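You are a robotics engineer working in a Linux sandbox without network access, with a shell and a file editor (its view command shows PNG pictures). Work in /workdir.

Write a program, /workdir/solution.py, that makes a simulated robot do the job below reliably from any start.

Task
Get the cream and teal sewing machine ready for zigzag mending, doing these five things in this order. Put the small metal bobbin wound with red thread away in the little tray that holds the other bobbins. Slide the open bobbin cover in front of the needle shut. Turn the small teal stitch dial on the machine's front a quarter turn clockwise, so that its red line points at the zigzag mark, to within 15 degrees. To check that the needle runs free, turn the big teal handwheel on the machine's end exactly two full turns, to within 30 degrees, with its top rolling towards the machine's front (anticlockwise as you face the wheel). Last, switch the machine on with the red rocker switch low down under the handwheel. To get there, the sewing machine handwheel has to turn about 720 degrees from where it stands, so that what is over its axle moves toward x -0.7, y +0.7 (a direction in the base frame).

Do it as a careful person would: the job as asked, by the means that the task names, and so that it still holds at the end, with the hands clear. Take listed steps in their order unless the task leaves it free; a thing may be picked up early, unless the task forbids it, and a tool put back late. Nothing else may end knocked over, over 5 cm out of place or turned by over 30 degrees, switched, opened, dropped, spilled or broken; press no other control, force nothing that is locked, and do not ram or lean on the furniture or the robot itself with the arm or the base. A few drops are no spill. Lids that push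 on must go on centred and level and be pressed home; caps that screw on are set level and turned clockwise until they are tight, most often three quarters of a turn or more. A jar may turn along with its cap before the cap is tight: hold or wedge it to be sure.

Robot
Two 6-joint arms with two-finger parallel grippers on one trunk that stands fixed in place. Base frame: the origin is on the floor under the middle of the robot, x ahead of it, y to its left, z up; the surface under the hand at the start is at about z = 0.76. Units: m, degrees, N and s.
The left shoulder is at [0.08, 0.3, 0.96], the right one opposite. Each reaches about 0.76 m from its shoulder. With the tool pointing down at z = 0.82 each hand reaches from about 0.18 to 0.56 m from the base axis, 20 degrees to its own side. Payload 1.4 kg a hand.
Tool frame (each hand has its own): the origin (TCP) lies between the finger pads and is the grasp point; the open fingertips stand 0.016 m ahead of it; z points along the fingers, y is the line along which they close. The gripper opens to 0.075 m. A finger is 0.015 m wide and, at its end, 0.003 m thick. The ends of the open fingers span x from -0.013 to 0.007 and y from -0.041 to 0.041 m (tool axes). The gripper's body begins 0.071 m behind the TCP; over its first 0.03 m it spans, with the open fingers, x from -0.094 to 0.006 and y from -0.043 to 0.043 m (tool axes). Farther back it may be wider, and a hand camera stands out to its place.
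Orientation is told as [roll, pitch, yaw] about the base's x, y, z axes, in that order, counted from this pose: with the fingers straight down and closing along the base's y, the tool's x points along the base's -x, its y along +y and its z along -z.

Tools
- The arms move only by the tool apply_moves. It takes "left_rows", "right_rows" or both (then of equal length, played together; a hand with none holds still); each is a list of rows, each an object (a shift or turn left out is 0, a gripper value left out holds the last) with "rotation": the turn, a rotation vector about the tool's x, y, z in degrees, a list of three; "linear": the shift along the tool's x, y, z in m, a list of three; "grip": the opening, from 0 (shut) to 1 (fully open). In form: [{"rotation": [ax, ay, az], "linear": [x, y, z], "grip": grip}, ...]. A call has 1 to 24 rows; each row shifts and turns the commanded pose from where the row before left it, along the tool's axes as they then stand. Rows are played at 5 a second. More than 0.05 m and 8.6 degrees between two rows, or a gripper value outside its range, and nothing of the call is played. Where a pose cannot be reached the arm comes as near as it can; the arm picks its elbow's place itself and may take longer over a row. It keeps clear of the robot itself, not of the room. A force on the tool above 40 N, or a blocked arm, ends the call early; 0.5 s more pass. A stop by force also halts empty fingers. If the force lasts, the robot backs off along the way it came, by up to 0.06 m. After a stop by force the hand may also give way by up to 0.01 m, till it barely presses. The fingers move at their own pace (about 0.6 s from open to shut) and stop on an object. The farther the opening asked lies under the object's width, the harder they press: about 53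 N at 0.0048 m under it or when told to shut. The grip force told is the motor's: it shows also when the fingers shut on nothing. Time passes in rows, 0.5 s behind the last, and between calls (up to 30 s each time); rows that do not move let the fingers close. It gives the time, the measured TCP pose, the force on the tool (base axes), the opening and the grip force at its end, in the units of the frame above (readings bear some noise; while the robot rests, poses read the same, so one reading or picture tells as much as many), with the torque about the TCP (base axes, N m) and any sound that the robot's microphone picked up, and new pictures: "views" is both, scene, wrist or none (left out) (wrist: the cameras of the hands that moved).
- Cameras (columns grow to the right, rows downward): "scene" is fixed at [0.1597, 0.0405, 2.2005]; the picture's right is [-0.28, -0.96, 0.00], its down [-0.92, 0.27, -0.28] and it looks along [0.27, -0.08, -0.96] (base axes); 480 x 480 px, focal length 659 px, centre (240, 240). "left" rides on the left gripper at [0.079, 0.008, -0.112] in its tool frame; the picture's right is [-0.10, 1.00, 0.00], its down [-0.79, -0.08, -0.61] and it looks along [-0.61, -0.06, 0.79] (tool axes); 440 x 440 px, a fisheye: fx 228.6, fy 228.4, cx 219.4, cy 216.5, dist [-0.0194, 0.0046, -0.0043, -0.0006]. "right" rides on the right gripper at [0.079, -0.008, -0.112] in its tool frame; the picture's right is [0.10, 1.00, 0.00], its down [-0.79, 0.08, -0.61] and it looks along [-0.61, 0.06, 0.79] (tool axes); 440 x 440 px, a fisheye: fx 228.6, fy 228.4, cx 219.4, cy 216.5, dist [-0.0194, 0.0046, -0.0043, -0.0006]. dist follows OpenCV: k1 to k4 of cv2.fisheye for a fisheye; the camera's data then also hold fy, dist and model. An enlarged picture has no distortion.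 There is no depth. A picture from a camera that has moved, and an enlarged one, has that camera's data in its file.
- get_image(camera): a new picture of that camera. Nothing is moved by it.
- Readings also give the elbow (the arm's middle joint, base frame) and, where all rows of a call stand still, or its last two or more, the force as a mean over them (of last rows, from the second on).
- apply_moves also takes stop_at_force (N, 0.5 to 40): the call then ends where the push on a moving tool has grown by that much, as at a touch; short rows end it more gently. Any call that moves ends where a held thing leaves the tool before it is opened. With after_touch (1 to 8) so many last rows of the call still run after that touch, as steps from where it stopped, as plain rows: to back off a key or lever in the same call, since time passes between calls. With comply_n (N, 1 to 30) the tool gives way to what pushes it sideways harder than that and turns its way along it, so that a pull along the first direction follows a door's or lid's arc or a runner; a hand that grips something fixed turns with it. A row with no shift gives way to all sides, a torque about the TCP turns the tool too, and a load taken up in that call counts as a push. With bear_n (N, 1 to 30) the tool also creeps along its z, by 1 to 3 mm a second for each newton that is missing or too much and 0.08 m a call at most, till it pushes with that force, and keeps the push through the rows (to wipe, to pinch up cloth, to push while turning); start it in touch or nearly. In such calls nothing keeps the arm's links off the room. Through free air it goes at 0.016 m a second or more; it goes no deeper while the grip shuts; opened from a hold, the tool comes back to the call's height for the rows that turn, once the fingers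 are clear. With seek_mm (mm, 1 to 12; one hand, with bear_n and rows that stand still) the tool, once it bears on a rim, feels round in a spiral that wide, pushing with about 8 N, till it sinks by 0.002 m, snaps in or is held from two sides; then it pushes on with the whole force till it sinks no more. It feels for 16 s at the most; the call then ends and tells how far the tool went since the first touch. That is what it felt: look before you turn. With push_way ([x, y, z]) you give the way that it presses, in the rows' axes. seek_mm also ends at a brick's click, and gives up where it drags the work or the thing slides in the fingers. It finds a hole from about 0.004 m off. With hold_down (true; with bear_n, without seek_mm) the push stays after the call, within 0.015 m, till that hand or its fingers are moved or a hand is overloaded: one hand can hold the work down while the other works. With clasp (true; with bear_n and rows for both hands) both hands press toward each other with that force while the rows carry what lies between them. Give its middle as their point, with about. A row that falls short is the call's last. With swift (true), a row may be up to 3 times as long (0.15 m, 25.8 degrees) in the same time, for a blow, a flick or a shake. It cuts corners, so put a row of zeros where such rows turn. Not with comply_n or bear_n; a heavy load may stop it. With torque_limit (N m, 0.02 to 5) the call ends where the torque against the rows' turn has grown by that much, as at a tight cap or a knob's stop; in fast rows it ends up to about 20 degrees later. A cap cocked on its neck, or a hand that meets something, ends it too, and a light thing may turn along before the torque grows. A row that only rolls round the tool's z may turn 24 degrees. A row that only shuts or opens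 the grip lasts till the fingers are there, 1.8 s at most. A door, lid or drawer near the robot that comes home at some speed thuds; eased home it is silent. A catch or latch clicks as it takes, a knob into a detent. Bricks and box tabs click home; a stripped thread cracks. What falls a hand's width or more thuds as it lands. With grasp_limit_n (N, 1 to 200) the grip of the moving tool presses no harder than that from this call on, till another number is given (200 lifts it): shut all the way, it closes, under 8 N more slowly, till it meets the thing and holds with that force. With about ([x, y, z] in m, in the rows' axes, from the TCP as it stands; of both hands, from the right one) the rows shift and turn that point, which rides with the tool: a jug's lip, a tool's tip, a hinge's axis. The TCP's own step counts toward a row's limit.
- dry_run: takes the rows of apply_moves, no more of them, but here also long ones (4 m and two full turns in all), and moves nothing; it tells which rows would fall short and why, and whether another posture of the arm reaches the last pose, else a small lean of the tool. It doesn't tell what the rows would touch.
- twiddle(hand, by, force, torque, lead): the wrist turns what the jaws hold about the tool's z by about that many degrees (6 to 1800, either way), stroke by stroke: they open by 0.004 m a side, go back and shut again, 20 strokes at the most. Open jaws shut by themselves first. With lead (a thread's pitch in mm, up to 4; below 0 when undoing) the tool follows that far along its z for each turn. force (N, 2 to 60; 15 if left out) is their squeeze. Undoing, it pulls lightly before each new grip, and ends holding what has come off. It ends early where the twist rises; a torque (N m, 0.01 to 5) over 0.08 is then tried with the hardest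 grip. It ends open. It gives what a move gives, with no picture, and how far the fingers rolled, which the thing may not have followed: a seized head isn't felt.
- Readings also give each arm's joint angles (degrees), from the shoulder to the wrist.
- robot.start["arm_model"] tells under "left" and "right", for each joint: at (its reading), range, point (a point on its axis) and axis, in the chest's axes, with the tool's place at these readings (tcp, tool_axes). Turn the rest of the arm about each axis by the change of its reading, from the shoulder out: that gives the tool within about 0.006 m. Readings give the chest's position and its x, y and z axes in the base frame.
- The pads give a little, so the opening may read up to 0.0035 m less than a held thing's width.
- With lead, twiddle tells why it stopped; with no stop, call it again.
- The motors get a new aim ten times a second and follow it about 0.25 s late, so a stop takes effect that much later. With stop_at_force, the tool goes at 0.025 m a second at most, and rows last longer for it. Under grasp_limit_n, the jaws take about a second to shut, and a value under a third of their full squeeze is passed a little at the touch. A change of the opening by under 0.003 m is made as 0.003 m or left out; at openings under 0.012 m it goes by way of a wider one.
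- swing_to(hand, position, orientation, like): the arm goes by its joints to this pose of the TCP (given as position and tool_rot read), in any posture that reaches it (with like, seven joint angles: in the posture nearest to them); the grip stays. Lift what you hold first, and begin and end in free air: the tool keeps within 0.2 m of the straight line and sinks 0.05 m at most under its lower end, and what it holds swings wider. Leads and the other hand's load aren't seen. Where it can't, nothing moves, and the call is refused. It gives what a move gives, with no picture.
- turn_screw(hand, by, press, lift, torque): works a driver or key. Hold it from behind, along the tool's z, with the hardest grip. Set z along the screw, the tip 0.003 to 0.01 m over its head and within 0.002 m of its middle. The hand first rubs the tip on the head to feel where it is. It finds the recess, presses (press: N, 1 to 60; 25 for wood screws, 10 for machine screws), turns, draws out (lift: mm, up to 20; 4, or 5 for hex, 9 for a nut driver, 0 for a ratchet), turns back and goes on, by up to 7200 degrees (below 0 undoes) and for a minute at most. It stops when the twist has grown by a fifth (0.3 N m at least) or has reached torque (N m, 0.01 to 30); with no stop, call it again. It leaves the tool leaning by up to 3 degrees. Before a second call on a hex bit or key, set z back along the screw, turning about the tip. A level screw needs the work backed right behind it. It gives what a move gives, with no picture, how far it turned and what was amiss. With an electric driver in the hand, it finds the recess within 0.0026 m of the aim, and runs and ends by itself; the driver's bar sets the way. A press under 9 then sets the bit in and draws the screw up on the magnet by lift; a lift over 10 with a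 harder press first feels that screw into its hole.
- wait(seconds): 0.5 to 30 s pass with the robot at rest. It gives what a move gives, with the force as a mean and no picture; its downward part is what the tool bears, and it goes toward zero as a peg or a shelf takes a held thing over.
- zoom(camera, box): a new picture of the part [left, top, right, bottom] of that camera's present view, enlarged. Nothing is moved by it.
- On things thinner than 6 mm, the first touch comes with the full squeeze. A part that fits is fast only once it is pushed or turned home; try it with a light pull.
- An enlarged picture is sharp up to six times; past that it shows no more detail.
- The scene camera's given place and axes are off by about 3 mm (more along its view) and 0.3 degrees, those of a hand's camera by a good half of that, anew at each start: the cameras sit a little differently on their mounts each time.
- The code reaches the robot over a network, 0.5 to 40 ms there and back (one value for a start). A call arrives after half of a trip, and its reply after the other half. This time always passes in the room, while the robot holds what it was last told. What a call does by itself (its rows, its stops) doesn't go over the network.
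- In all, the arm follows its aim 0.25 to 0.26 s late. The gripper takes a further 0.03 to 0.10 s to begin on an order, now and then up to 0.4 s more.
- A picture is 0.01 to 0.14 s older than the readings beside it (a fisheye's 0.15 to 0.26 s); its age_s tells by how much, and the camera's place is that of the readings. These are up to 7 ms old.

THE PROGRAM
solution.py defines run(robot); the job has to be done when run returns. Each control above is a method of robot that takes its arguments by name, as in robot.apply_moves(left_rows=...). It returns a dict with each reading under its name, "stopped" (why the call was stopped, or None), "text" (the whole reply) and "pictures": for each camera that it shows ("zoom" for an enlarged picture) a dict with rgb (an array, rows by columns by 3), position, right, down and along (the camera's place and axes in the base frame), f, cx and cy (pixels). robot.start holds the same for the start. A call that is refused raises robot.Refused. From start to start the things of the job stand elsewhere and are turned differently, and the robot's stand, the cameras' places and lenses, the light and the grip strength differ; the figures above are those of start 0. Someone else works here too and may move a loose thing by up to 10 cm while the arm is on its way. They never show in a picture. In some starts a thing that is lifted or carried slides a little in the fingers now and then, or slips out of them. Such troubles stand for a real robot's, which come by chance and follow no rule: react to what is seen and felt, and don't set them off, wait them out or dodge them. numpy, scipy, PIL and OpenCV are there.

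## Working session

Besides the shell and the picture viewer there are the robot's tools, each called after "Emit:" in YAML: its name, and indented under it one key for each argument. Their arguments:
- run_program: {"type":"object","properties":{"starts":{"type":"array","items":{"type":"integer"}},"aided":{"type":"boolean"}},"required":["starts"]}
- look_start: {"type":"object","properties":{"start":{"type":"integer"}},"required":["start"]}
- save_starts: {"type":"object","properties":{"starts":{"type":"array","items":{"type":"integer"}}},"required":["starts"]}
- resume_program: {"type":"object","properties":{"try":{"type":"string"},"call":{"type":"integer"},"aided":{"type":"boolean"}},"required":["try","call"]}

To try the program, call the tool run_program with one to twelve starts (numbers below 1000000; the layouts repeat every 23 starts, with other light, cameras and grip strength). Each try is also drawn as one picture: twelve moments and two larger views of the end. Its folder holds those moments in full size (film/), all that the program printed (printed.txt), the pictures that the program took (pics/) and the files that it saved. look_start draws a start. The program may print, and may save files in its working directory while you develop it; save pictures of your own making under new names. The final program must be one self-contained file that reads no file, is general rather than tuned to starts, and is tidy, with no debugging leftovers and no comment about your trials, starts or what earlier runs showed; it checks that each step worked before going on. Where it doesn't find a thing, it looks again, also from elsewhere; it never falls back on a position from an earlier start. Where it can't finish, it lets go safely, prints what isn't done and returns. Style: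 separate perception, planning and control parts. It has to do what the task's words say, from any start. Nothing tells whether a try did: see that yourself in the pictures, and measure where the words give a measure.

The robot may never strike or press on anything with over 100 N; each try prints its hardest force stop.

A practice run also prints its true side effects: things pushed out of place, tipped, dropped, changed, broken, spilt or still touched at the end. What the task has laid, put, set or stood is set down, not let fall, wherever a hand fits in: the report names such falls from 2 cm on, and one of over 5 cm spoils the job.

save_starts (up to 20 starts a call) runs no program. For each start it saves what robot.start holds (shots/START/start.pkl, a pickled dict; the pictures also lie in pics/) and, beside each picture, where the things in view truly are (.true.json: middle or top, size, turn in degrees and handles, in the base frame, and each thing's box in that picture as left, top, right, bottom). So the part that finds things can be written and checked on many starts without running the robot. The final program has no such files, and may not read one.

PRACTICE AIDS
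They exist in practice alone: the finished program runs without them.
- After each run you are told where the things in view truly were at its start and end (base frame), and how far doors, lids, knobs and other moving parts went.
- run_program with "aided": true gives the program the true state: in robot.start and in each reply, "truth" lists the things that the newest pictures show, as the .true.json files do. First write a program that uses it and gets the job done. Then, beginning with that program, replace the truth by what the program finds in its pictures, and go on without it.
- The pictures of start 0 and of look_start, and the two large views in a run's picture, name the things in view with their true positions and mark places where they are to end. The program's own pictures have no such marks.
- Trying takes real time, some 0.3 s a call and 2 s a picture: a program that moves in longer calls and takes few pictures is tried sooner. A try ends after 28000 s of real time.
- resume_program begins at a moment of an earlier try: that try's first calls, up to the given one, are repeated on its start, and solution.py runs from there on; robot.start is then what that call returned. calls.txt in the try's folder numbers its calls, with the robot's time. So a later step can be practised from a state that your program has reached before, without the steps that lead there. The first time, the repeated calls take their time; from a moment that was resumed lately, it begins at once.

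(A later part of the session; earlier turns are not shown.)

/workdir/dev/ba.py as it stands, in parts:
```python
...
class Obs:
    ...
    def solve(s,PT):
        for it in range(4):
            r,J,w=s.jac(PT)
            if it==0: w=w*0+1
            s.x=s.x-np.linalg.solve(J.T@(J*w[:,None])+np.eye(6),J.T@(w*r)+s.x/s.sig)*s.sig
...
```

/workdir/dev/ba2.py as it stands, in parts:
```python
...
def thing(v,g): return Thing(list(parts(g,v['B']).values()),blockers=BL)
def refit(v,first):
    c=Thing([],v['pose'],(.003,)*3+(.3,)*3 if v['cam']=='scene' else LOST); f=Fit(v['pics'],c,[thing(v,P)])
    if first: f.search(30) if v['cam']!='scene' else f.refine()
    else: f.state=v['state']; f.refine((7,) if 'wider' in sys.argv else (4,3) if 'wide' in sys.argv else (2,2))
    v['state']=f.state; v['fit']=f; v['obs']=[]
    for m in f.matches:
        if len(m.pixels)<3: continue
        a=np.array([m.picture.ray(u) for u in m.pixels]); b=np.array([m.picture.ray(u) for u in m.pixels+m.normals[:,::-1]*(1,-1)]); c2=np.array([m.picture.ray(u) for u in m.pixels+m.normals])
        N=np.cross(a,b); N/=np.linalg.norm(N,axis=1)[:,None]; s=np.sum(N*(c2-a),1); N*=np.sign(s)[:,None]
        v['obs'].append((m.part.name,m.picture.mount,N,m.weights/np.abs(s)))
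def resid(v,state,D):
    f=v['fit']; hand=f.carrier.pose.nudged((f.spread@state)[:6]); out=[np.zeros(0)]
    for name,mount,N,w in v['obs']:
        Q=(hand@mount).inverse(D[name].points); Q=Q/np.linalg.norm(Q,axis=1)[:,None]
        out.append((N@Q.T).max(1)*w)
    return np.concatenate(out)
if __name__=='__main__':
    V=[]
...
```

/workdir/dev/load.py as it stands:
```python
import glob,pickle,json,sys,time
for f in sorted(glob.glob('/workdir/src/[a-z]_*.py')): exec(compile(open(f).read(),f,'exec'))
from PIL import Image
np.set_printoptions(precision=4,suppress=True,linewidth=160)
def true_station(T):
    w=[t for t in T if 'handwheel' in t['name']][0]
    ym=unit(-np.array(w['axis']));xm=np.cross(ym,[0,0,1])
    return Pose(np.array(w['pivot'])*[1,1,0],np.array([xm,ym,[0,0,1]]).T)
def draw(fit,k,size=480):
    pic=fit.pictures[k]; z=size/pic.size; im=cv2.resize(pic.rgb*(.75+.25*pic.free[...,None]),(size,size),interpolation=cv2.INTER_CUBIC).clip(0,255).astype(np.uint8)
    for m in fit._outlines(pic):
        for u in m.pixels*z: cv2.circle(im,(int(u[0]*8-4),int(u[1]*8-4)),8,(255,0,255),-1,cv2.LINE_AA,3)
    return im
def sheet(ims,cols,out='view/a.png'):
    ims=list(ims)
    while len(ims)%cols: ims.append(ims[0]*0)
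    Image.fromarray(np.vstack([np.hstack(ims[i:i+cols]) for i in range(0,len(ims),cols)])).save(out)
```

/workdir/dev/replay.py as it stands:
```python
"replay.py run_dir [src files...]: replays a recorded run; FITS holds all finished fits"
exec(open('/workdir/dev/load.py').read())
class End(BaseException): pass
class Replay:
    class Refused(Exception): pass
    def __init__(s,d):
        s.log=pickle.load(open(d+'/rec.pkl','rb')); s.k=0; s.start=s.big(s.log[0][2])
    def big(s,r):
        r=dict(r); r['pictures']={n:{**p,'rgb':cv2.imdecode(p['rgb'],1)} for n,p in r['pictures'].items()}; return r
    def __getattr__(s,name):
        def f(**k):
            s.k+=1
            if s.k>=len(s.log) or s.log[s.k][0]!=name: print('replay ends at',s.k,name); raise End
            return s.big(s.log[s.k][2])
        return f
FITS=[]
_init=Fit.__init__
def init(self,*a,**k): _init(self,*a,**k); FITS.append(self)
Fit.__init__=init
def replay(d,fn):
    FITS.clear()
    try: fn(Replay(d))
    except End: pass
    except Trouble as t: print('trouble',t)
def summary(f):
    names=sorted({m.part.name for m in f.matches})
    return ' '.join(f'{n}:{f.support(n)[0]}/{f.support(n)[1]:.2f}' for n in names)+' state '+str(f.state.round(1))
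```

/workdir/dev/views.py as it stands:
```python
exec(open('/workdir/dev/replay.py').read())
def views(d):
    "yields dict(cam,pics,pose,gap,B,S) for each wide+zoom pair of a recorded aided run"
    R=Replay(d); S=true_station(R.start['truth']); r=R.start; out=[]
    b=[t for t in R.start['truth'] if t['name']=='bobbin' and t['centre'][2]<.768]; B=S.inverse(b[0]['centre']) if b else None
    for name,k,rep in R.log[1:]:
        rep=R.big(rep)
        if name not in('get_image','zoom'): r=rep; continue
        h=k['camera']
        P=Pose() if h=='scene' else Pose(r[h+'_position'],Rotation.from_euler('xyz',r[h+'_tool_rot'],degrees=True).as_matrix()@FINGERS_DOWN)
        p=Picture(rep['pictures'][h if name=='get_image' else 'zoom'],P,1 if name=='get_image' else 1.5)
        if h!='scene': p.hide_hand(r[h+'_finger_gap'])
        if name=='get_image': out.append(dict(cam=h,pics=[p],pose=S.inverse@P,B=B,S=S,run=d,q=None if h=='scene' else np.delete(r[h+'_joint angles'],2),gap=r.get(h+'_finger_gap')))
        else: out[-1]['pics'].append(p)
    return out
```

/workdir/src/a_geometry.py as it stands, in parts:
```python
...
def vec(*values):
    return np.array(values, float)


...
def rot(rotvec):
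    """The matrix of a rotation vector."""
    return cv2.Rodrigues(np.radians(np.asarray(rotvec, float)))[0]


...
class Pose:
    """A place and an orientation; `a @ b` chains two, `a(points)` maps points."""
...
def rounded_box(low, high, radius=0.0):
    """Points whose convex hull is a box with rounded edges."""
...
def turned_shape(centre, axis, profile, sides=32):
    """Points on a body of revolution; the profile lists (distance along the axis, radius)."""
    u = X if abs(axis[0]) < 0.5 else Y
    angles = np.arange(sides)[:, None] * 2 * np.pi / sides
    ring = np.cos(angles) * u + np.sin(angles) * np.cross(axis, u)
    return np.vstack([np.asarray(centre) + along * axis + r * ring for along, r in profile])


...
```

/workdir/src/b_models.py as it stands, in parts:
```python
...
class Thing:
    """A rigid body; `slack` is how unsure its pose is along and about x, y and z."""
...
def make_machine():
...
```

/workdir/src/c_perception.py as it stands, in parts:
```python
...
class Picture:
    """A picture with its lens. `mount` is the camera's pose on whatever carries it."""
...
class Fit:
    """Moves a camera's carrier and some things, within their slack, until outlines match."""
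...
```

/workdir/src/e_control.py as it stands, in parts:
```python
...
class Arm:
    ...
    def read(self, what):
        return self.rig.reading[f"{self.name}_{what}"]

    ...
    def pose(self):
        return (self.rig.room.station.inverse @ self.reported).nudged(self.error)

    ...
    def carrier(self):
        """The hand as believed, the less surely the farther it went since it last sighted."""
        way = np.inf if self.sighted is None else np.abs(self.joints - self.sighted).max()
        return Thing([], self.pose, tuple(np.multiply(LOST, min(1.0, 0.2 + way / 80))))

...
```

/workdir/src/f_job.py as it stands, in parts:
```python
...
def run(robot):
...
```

View /workdir/runs/014_start1/film.png

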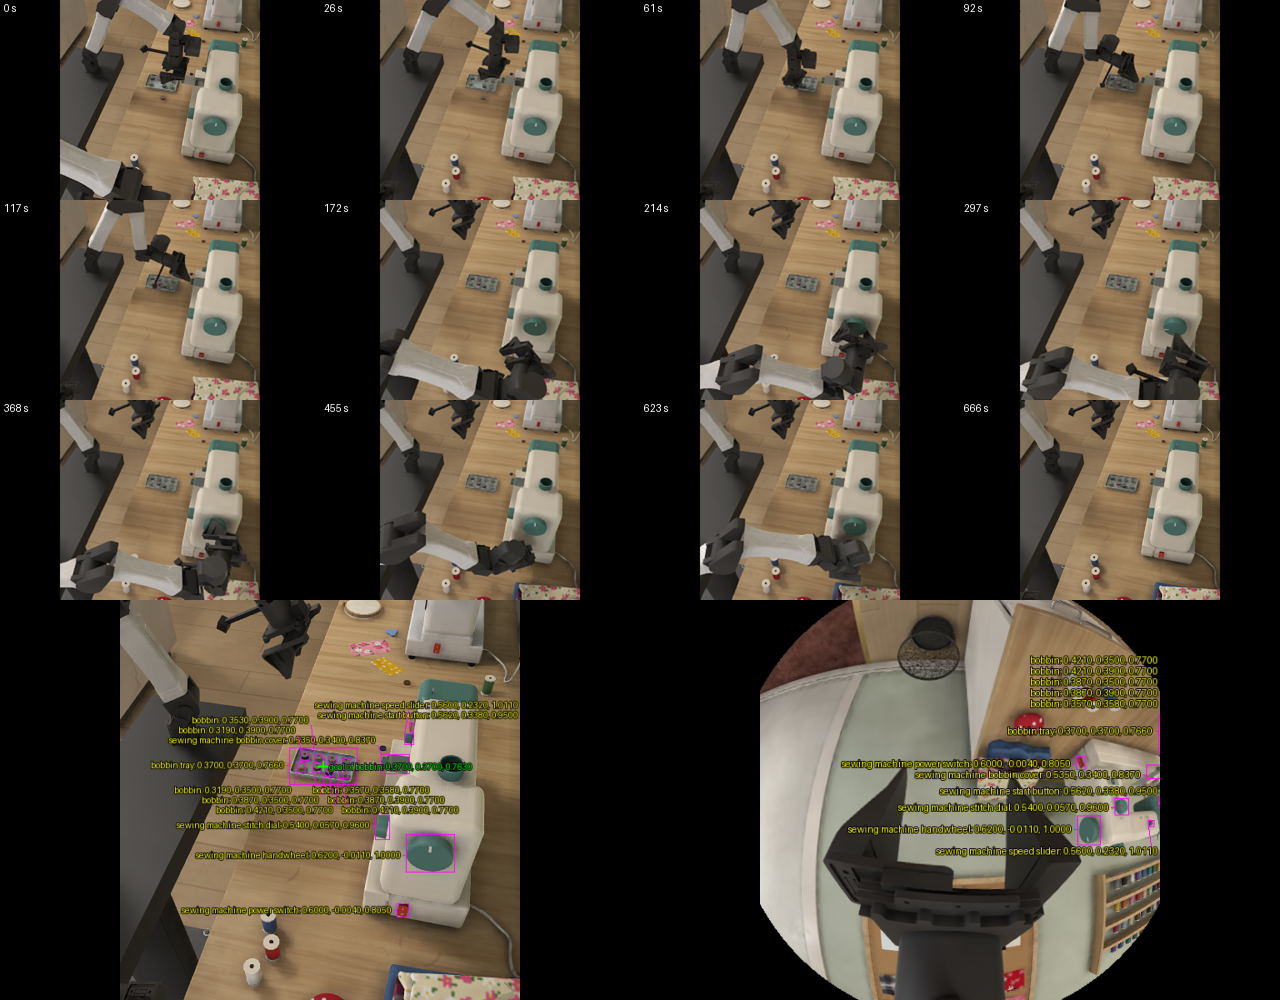

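```bash
cd /workdir; cat > dev/r2.py <<'E'
"r2.py run_dir fit_idx... : replays the job with the present sources"
exec(open('/workdir/dev/replay.py').read())
import io,contextlib
R=Replay(sys.argv[1]); _i=Fit.__init__
def init2(self,*a,**k): _i(self,*a,**k); self.call=R.k
Fit.__init__=init2
with contextlib.redirect_stdout(io.StringIO()):
    try: run(R)
    except End: pass
last={}
for k,f in enumerate(FITS):
    if any(f.carrier.slack[3:]) : last[f.call]=f
print('replayed',R.k,'of',len(R.log))
if len(sys.argv)<3:
    for c,f in last.items(): print(c,summary(f))
ims=[]
for k in sys.argv[2:]: ims+=[draw(last[int(k)],j,440) for j in range(len(last[int(k)].pictures))]
if ims: sheet(ims,4)
E
python dev/r2.py runs/014_start1 | cut -c1-230 | head -48; sed -n 280,294p runs/014_start1/calls.txt | cut -c1-150
```

```text
replayed 513 of 514
0 finger:39/0.95 state [ 1.   0.   0.2  0.2  0.2 -0.3]
7 bed:15/0.39 button:69/1.00 head:48/0.89 plate:92/0.96 slider:20/1.00 state [-0.2 -0.4  0.4  0.6 -0.1  0.4]
11 bed:25/0.93 dial:18/1.00 display:23/0.92 slider:14/0.93 state [ 0.3  0.1 -0.5  0.3  0.  -0.9]
14 bed:5/0.83 dial:10/1.00 tray:90/1.00 state [ 0.5  0.1  0.1 -0.4  0.1 -0.4  0.4  0.1 -0.2]
19 bed:11/0.73 display:18/0.86 tray:41/0.87 state [ 0.5 -0.5  0.4  0.1  0.1  0.   0.2 -1.7  0.2]
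23 bed:14/0.88 display:10/0.91 tray:26/0.93 state [-0.7  0.9  0.2  0.2 -0.7  0.2 -0.2 -0.8  0.2]
36 bed:19/0.95 display:9/0.90 tray:47/0.81 state [-0.6  0.4 -0.4 -0.   0.2  0.1 -0.5 -0.2  0.1]
52 bed:9/0.69 head:7/0.64 plate:16/1.00 slider:7/1.00 state [-0.1  0.3 -0.  -0.1 -0.   0.1]
55 bed:36/0.68 dial:26/0.96 display:21/0.95 head:14/0.93 plate:90/0.94 tab:86/1.00 state [-0.3 -0.2 -0.4 -0.   0.4  0.8 -0.9]
58 bed:9/0.20 button:8/0.53 head:7/0.21 plate:26/0.30 slider:12/0.92 tab:75/0.99 state [ 0.6 -0.2 -0.3 -0.3 -0.2  0.2 -0.4]
65 bed:14/0.34 head:6/0.24 plate:32/0.35 slider:12/0.92 tab:78/0.97 state [-0.3 -0.   0.3 -0.2  0.  -0.1 -0.8]
73 bed:7/0.17 button:11/0.73 head:7/0.17 plate:19/0.25 slider:13/0.93 tab:64/1.00 state [-0.5 -0.5 -0.2 -0.4  0.7 -0.5 -1. ]
92 bed:37/0.63 button:8/1.00 dial:24/0.92 display:20/0.95 head:15/0.88 plate:84/0.88 tab:79/1.00 state [-0.3  0.4  0.3  0.4  0.  -0.1  1.1]
95 bed:1/0.08 button:7/0.64 dial:84/0.92 display:71/0.99 head:30/0.94 plate:18/0.82 slider:13/0.87 wheel:32/0.91 state [-0.3  0.   0.1  0.  -0.5  0.4]
98 bed:18/0.78 dial:68/0.71 display:72/0.99 head:4/0.80 switch:12/0.55 wheel:45/0.66 state [ 0.2 -0.3 -0.2 -0.2  0.2  0.1]
111 bed:1/0.12 dial:66/0.69 display:65/0.98 head:9/0.82 slider:11/0.69 wheel:29/0.94 state [-0.2  0.4 -0.1  0.1  0.   0.1]
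117 bed:15/0.83 dial:33/0.94 ring:23/0.74 switch:21/1.00 wheel:87/0.91 state [-0.1 -0.2 -0.  -0.1  0.  -0.4]
121 bed:27/0.87 button:1/0.14 dial:34/0.92 display:0/0.00 head:3/0.19 plate:0/0.00 ring:30/0.79 slider:6/0.60 switch:19/0.95 wheel:91/0.95 state [0.1 0.3 0.2 0.1 0.1 0.2]
147 dial:13/0.57 display:0/0.00 wheel:58/0.60 state [-0.8  0.  -0.4  0.6  0.7 -0.5]
150 bed:24/0.83 button:0/0.00 dial:33/0.92 display:0/0.00 head:0/0.00 ring:35/0.83 slider:4/0.57 switch:18/0.90 wheel:90/0.94 state [ 0.8  0.1  0.2 -0.6 -0.6  0.5]
157 bed:26/0.90 button:2/0.33 dial:31/0.86 display:0/0.00 head:6/0.35 plate:0/0.00 ring:41/0.87 slider:8/0.80 switch:16/0.80 wheel:90/0.94 state [-0.1  0.   0.2  0.1  0.   0.1]
178 dial:13/0.62 wheel:61/0.64 state [-0.8 -0.3 -0.4  0.7  0.5 -0.5]
181 bed:27/0.87 button:1/0.14 dial:36/0.97 display:0/0.00 head:2/0.13 plate:0/0.00 ring:13/0.59 slider:3/0.30 switch:20/0.91 wheel:84/0.88 state [ 0.9 -0.   0.3 -0.7 -0.6  0.4]
185 bed:29/0.91 button:1/0.14 dial:25/0.68 display:0/0.00 head:5/0.31 plate:0/0.00 ring:14/0.54 slider:9/0.90 switch:20/0.95 wheel:89/0.93 state [-0.2  0.   0.1  0.   0.1  0.3]
206 dial:16/0.64 wheel:63/0.66 state [-1.   0.1 -0.1  0.4  0.8 -0.8]
209 bed:28/0.90 button:0/0.00 dial:35/0.95 display:0/0.00 head:1/0.07 plate:1/0.20 slider:3/0.30 switch:21/0.95 wheel:90/0.94 state [ 0.8  0.1  0.1 -0.3 -0.6  0.7]
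213 bed:29/0.91 button:1/0.14 dial:28/0.76 display:0/0.00 head:4/0.25 plate:0/0.00 ring:13/0.59 slider:7/0.70 switch:20/0.91 wheel:91/0.95 state [-0.1 -0.   0.  -0.1  0.1  0.2]
232 dial:16/0.70 wheel:62/0.65 state [-0.9 -0.2 -0.   0.6  0.5 -0.7]
235 bed:27/0.90 button:0/0.00 dial:34/0.92 display:0/0.00 head:2/0.13 plate:1/0.20 ring:27/0.84 slider:4/0.40 switch:19/0.90 wheel:86/0.90 state [ 0.8  0.2  0.  -0.5 -0.4  0.4]
239 bed:29/0.94 button:1/0.14 dial:29/0.81 display:0/0.00 head:4/0.25 plate:2/0.29 ring:31/0.89 slider:7/0.70 switch:19/0.95 wheel:88/0.92 state [-0.1 -0.1  0.1  0.1 -0.   0.2]
259 dial:13/0.59 wheel:61/0.64 state [-0.9 -0.1  0.1  0.5  0.9 -0.8]
262 bed:11/0.52 button:0/0.00 dial:32/0.84 display:0/0.00 head:0/0.00 plate:2/0.40 slider:2/0.20 switch:21/0.91 wheel:76/0.79 state [ 0.8  0.1 -0.2 -0.4 -1.1  0.7]
274 bed:3/0.60 dial:20/0.54 display:0/0.00 head:0/0.00 slider:1/0.20 wheel:70/0.73 state [-0.3  0.   0.  -0.1  0.4 -0. ]
277 bed:24/0.48 button:0/0.00 dial:17/0.65 display:25/0.86 head:9/0.41 plate:9/0.43 slider:5/0.50 switch:57/0.72 state [ 0.5 -0.4  0.1 -0.2 -0.2  0.2]
280 bed:11/0.20 button:0/0.00 dial:15/0.68 display:29/0.85 head:9/0.41 plate:1/0.05 slider:0/0.00 switch:50/0.60 state [-0.1 -0.2  0.6 -1.3  0.9  0.2]
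290 bed:11/0.19 button:1/0.14 dial:25/0.64 display:32/0.84 head:4/0.19 slider:8/0.73 switch:50/0.58 state [-0.3  1.4 -0.2  1.7 -1.1  0.4]
313 bed:30/0.60 button:0/0.00 dial:15/0.65 display:25/0.81 head:7/0.30 plate:12/0.50 slider:7/0.70 switch:41/0.52 state [ 0.4 -0.2 -0.2 -0.4  0.2 -0.2]
320 bed:26/0.47 button:0/0.00 dial:16/0.70 display:27/0.79 head:4/0.18 plate:0/0.00 slider:5/0.45 switch:39/0.46 state [-0.4  0.1 -0.5  0.3 -0.1 -0.1]
331 bed:20/0.42 button:2/0.29 dial:26/0.67 display:29/0.78 head:0/0.00 slider:8/0.73 switch:55/0.68 wheel:4/0.80 state [ 0.5 -0.8  0.  -0.1 -0.  -0.2]
354 bed:36/0.75 button:2/0.29 dial:40/0.95 display:30/0.91 head:5/0.22 plate:19/0.76 slider:5/0.45 switch:50/0.64 state [-0.2  0.4 -0.1 -0.1 -0.2  0. ]
361 bed:34/0.71 button:0/0.00 dial:37/0.82 display:32/0.89 head:3/0.14 plate:9/0.41 slider:8/0.73 switch:46/0.55 wheel:6/0.86 state [ 0.3 -0.6 -0.1 -0.   0.1 -0.3]
370 bed:28/0.67 button:0/0.00 dial:34/0.76 display:31/0.82 head:3/0.14 plate:10/0.50 slider:7/0.58 switch:45/0.60 wheel:14/0.56 state [-0.9  1.4  0.6  0.5  0.3  0.7]
393 bed:35/0.71 button:0/0.00 dial:40/0.95 display:30/0.94 head:8/0.35 plate:18/0.78 slider:5/0.45 switch:45/0.58 state [ 0.5 -0.5 -0.5 -0.4 -0.2 -0.3]
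400 bed:32/0.67 button:0/0.00 dial:37/0.82 display:32/0.89 head:2/0.09 plate:10/0.43 slider:6/0.55 switch:48/0.58 wheel:6/0.67 state [ 0.1 -0.1 -0.1 -0.   0.  -0.1]
410 bed:32/0.78 button:0/0.00 dial:27/0.66 display:27/0.69 head:0/0.00 plate:9/0.50 slider:5/0.50 switch:45/0.54 wheel:9/0.36 state [-0.  -0.1  0.1 -0.1 -0.   0.1]
433 bed:38/0.81 button:1/0.12 dial:43/0.90 display:32/0.89 head:6/0.35 plate:19/0.83 slider:5/0.50 switch:40/0.53 state [ 0.1  0.2 -0.1 -0.  -0.1  0.1]
440 bed:36/0.80 dial:18/0.78 display:34/0.87 head:3/0.38 plate:18/0.86 switch:38/0.47 wheel:7/0.50 state [ 0.6 -1.7  0.1 -0.1 -0.3 -0.6]
280 381.3 s zoom
281 382.5 s apply_moves
282 383.4 s apply_moves
283 384.3 s apply_moves
284 386.0 s apply_moves
285 387.4 s apply_moves
286 388.4 s apply_moves
287 389.3 s apply_moves
288 390.2 s apply_moves
289 390.2 s get_image
290 390.2 s zoom
291 391.6 s apply_moves
292 392.5 s apply_moves
293 393.4 s apply_moves
294 394.3 s apply_moves
```

```bash
cd /workdir; python dev/r2.py runs/014_start1 19 23 65 73 277 280 290 313
```

```text
replayed 513 of 514
```

View /workdir/view/a.png

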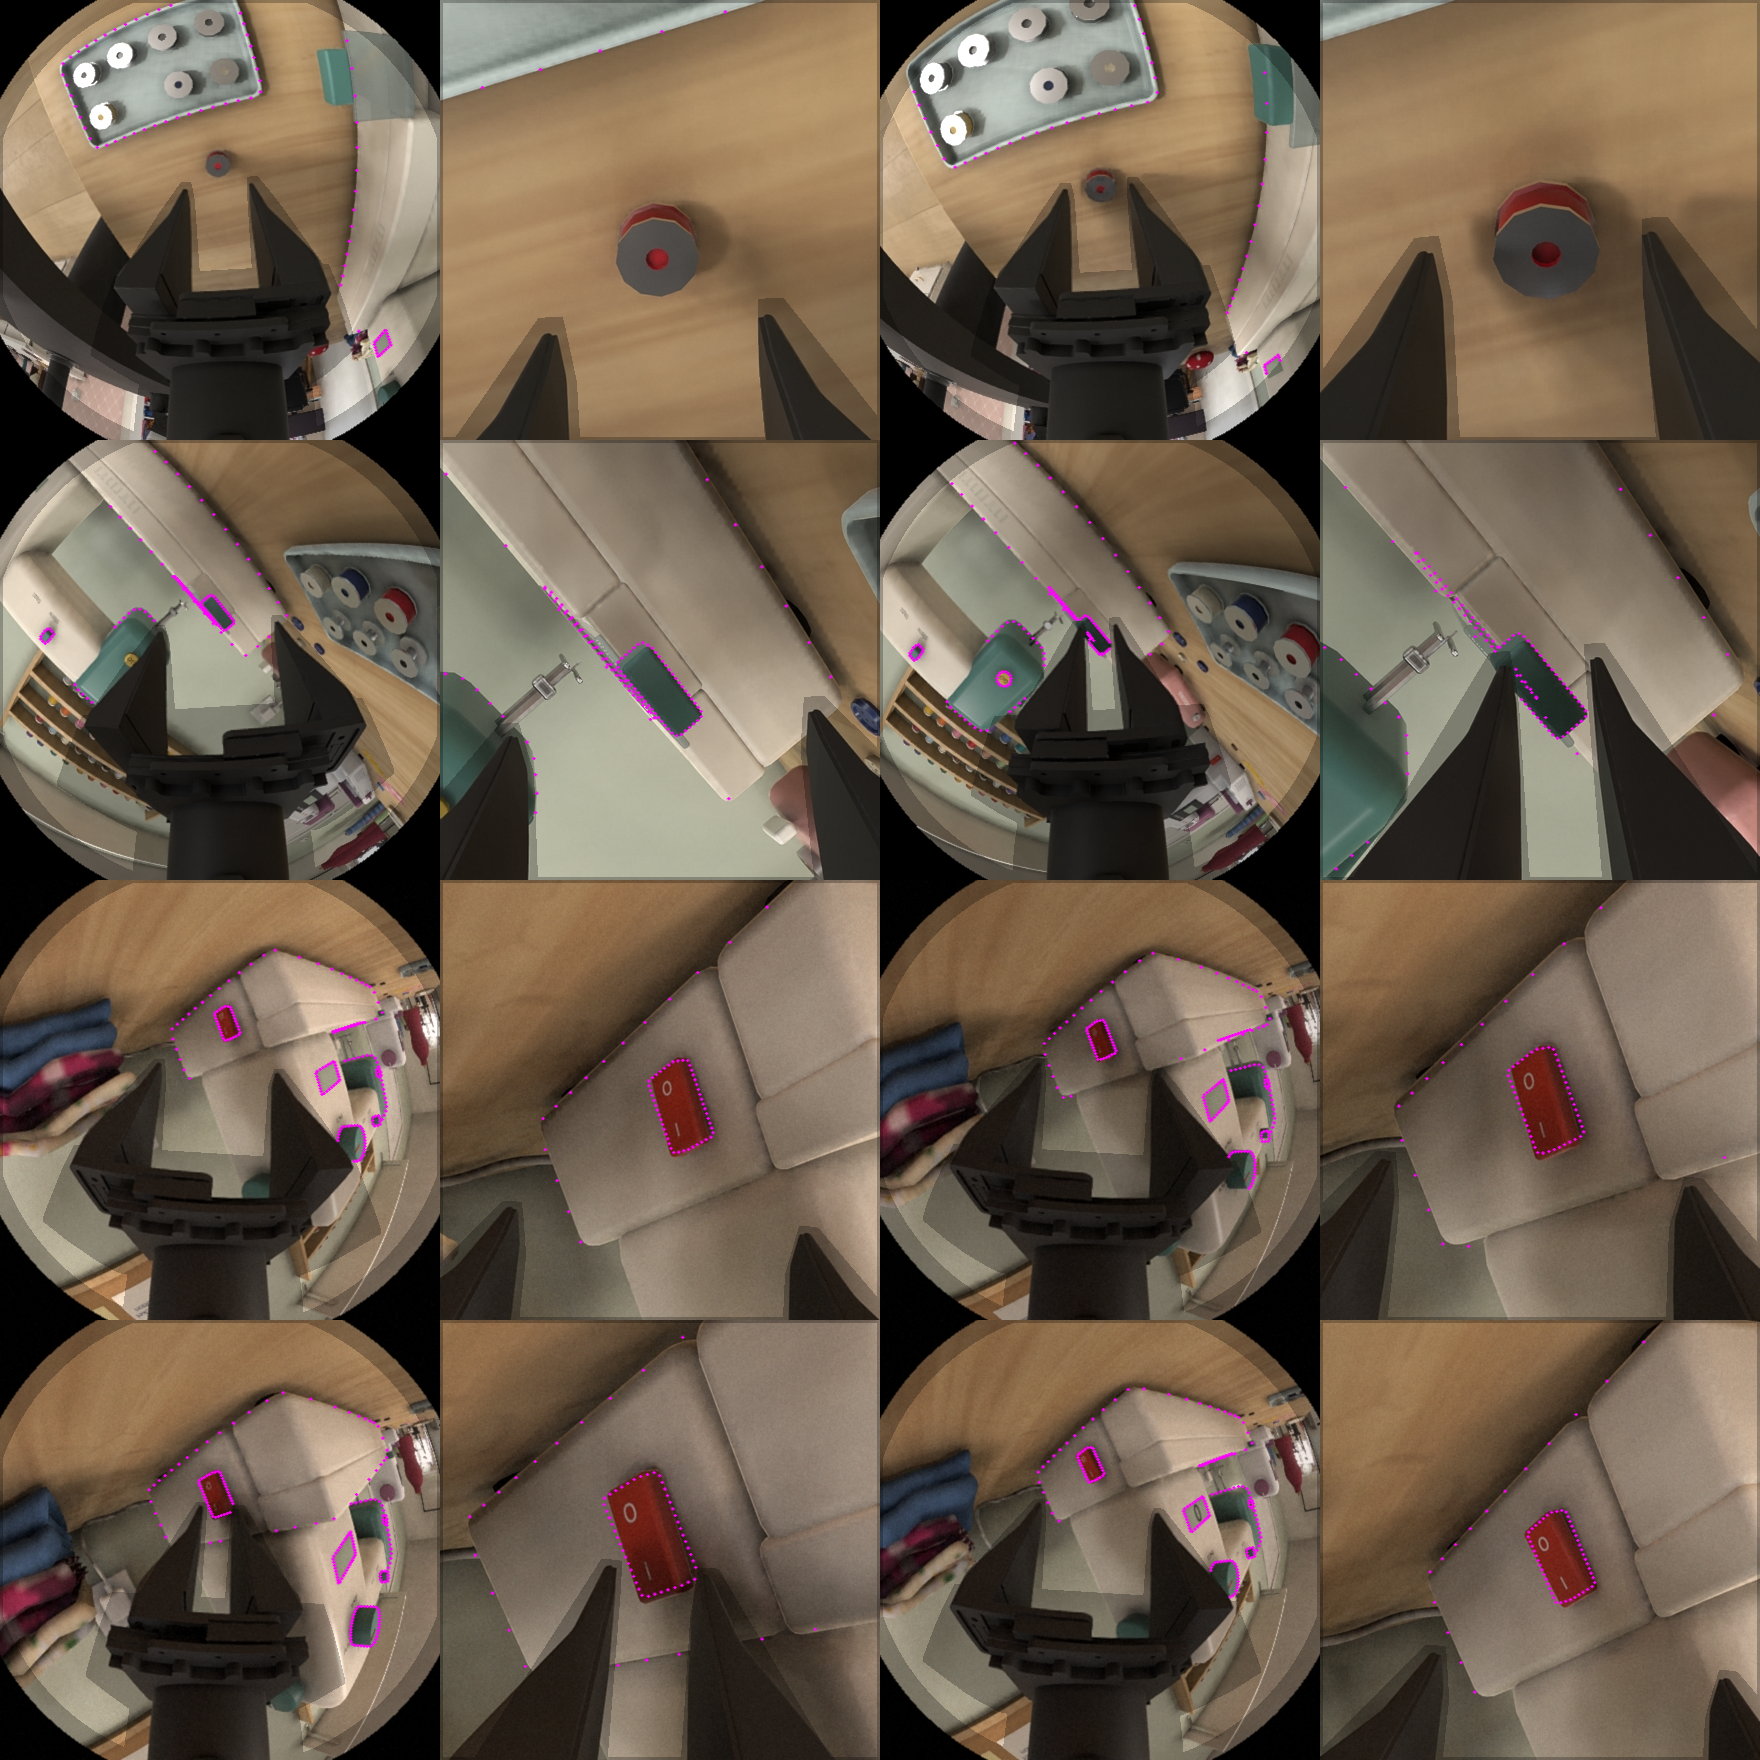

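```bash
cd /workdir; cat > dev/ba3.py <<'E'
exec(open('/workdir/dev/replay.py').read())
import io,contextlib
R=Replay('runs/014_start1'); _i=Fit.__init__
def init2(self,*a,**k): _i(self,*a,**k); self.call=R.k
Fit.__init__=init2
with contextlib.redirect_stdout(io.StringIO()):
    try: run(R)
    except End: pass
V=[dict(pics=f.pictures,pose=f.pose(f.carrier),rock=7 if f.call<291 else -7,call=f.call) for f in FITS if any(f.carrier.slack[3:]) and f.call>93]
pickle.dump([{**v,'pics':[p.__dict__|{'mount':(p.mount.p,p.mount.R)} for p in v['pics']],'pose':(v['pose'].p,v['pose'].R)} for v in V],open('dev/sw_views.pkl','wb'))
E
python dev/ba3.py; cat > dev/ba4.py <<'E'
src=open('/workdir/dev/ba2.py').read(); exec(src[:src.index('P0=dict')]); exec(src[src.index('def resid'):src.index("if __name__")])
P0=dict(w=.009,h=.014,f=-.009,r=.002,cx=-.02,cz=.805,wall=0.,by0=0.,bz0=.7667,br=.0072,bx0=-.0957,bx1=.094,dx=-.0709,dy0=.0322,dy1=.082,dz0=.8742,dz1=.8962,wr=.0356,wy=-.022,wb=.0035,dr=.0187,dfx=-.0897,db=.0023)
P=dict(P0)
M0={p.name:p for p in make_machine().parts}
def parts(g,rock):
    c=vec(g['cx'],-.004,g['cz']); face=rounded_box((-g['w'],g['f']+.004,-g['h']),(g['w'],g['f']+.004+2*g['r'],g['h']),g['r'])@rot(X*rock).T+c
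    ax=rot(X*rock)@Y; root=face+ax*((g['wall']-face[:,1])/ax[1])[:,None]
    D=dict(M0); D['switch']=replace(M0['switch'],points=np.vstack([face,root]))
    D['bed']=replace(M0['bed'],points=rounded_box((g['bx0'],g['by0'],g['bz0']),(g['bx1'],.42,.8405),g['br']))
    D['display']=replace(M0['display'],points=rounded_box((g['dx'],g['dy0'],g['dz0']),(g['dx']+1e-4,g['dy1'],g['dz1'])))
    D['wheel']=replace(M0['wheel'],points=turned_shape((0,0,1.),Y,[(-.0012,g['wr']),(g['wy']+g['wb'],g['wr']),(g['wy'],g['wr']-g['wb'])]))
    D['dial']=replace(M0['dial'],points=turned_shape((0,.057,.96),X,[(-.0705,g['dr']),(g['dfx']+g['db'],g['dr']),(g['dfx'],g['dr']-g['db'])]))
    return D
BL=make_machine().blockers
def thing(v,g): return Thing(list(parts(g,v['rock']).values()),blockers=BL)
exec(src[src.index('def refit'):src.index('def resid')])
V=pickle.load(open('dev/sw_views.pkl','rb'))
for v in V:
    ps=[]
    for d in v['pics']: p=Picture.__new__(Picture); p.__dict__=dict(d,mount=Pose(*d['mount'])); ps.append(p)
    v.update(pics=ps,pose=Pose(*v['pose']),cam='h',state=np.zeros(6)); refit(v,False)
keys=list(P); sig=np.array([.002]*len(keys))
for it in range(8):
    H=np.diag(1/sig**2); gr=np.array([(P[k]-P0[k]) for k in keys])/sig**2; tot=0;n=0
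    cache={r:(parts(P,r),[parts({**P,k:P[k]+1e-4},r) for k in keys]) for r in(7,-7)}
    for v in V:
        D,DD=cache[v['rock']]; r=resid(v,v['state'],D)
        Jp=np.array([resid(v,v['state'],d)-r for d in DD]).T/1e-4
        Js=np.array([resid(v,v['state']+1e-3*e,D)-r for e in np.eye(6)]).T/1e-3
        w=1/(1+(r/2.0)**2); A=Js.T@(Js*w[:,None])+np.eye(6); Bm=Js.T@(Jp*w[:,None]); gs=Js.T@(w*r)+v['state']
        H+=Jp.T@(Jp*w[:,None])-Bm.T@np.linalg.solve(A,Bm); gr+=Jp.T@(w*r)-Bm.T@np.linalg.solve(A,gs)
        v['lin']=(A,Bm,gs); tot+=np.sum(np.exp(-r*r/4)); n+=len(r)
    dp=-np.linalg.solve(H,gr)
    for k,d in zip(keys,dp): P[k]+=d
    for v in V: A,Bm,gs=v.pop('lin'); v['state']=v['state']-np.linalg.solve(A,gs+Bm@dp); refit(v,False)
    print(it,round(tot),n,np.abs(dp).max().round(5))
print({k:float(round(P[k],4)) for k in keys})
for v in V:
    if v['call'] in(147,277,280,290,313,331,370): print(v['call'],summary(v['fit']))
sheet([draw(v['fit'],j,440) for v in V if v['call'] in(147,280,290,331) for j in(0,1)],4)
E
python dev/ba4.py wide
```

```text
0 5409 7165 0.00139
1 6010 7193 0.00085
2 6064 7196 0.00043
3 6070 7181 0.00021
4 6068 7185 0.0002
5 6074 7191 8e-05
6 6070 7189 5e-05
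7 6066 7184 6e-05
{'w': 0.0085, 'h': 0.0156, 'f': -0.0076, 'r': 0.0015, 'cx': -0.0206, 'cz': 0.8055, 'wall': -0.0011, 'by0': -0.0002, 'bz0': 0.7666, 'br': 0.0076, 'bx0': -0.0957, 'bx1': 0.0928, 'dx': -0.0713, 'dy0': 0.0319, 'dy1': 0.0819, 'dz0': 0.8743, 'dz1': 0.8961, 'wr': 0.0352, 'wy': -0.0224, 'wb': 0.0037, 'dr': 0.0185, 'dfx': -0.0894, 'db': -0.0}
147 dial:15/0.62 display:0/0.00 wheel:61/0.64 state [ 0.1  0.1  0.2 -0.2 -0.1  0.2]
277 bed:25/0.50 button:0/0.00 dial:21/0.78 display:25/0.86 head:11/0.50 plate:10/0.48 slider:9/0.90 switch:77/0.96 state [-0. -0.  0. -0. -0. -0.]
280 bed:17/0.31 button:0/0.00 dial:15/0.68 display:28/0.82 head:10/0.45 plate:2/0.09 slider:3/0.27 switch:79/0.94 state [-0.1 -0.   0.  -0.  -0.  -0. ]
290 bed:12/0.24 button:2/0.29 dial:28/0.70 display:31/0.82 head:5/0.24 slider:9/0.82 switch:82/0.95 state [-0. -0.  0. -0.  0. -0.]
313 bed:30/0.60 button:0/0.00 dial:17/0.71 display:25/0.81 head:7/0.30 plate:12/0.50 slider:9/0.90 switch:75/0.94 state [-0. -0. -0. -0. -0. -0.]
331 bed:19/0.40 button:2/0.29 dial:29/0.72 display:28/0.76 head:0/0.00 slider:10/0.91 switch:71/0.88 wheel:4/0.80 state [-0.  -0.1 -0.   0.   0.   0. ]
370 bed:29/0.69 button:0/0.00 dial:36/0.80 display:31/0.82 head:3/0.14 plate:10/0.50 slider:10/0.83 switch:68/0.89 wheel:16/0.67 state [-0. -0. -0.  0. -0.  0.]
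```

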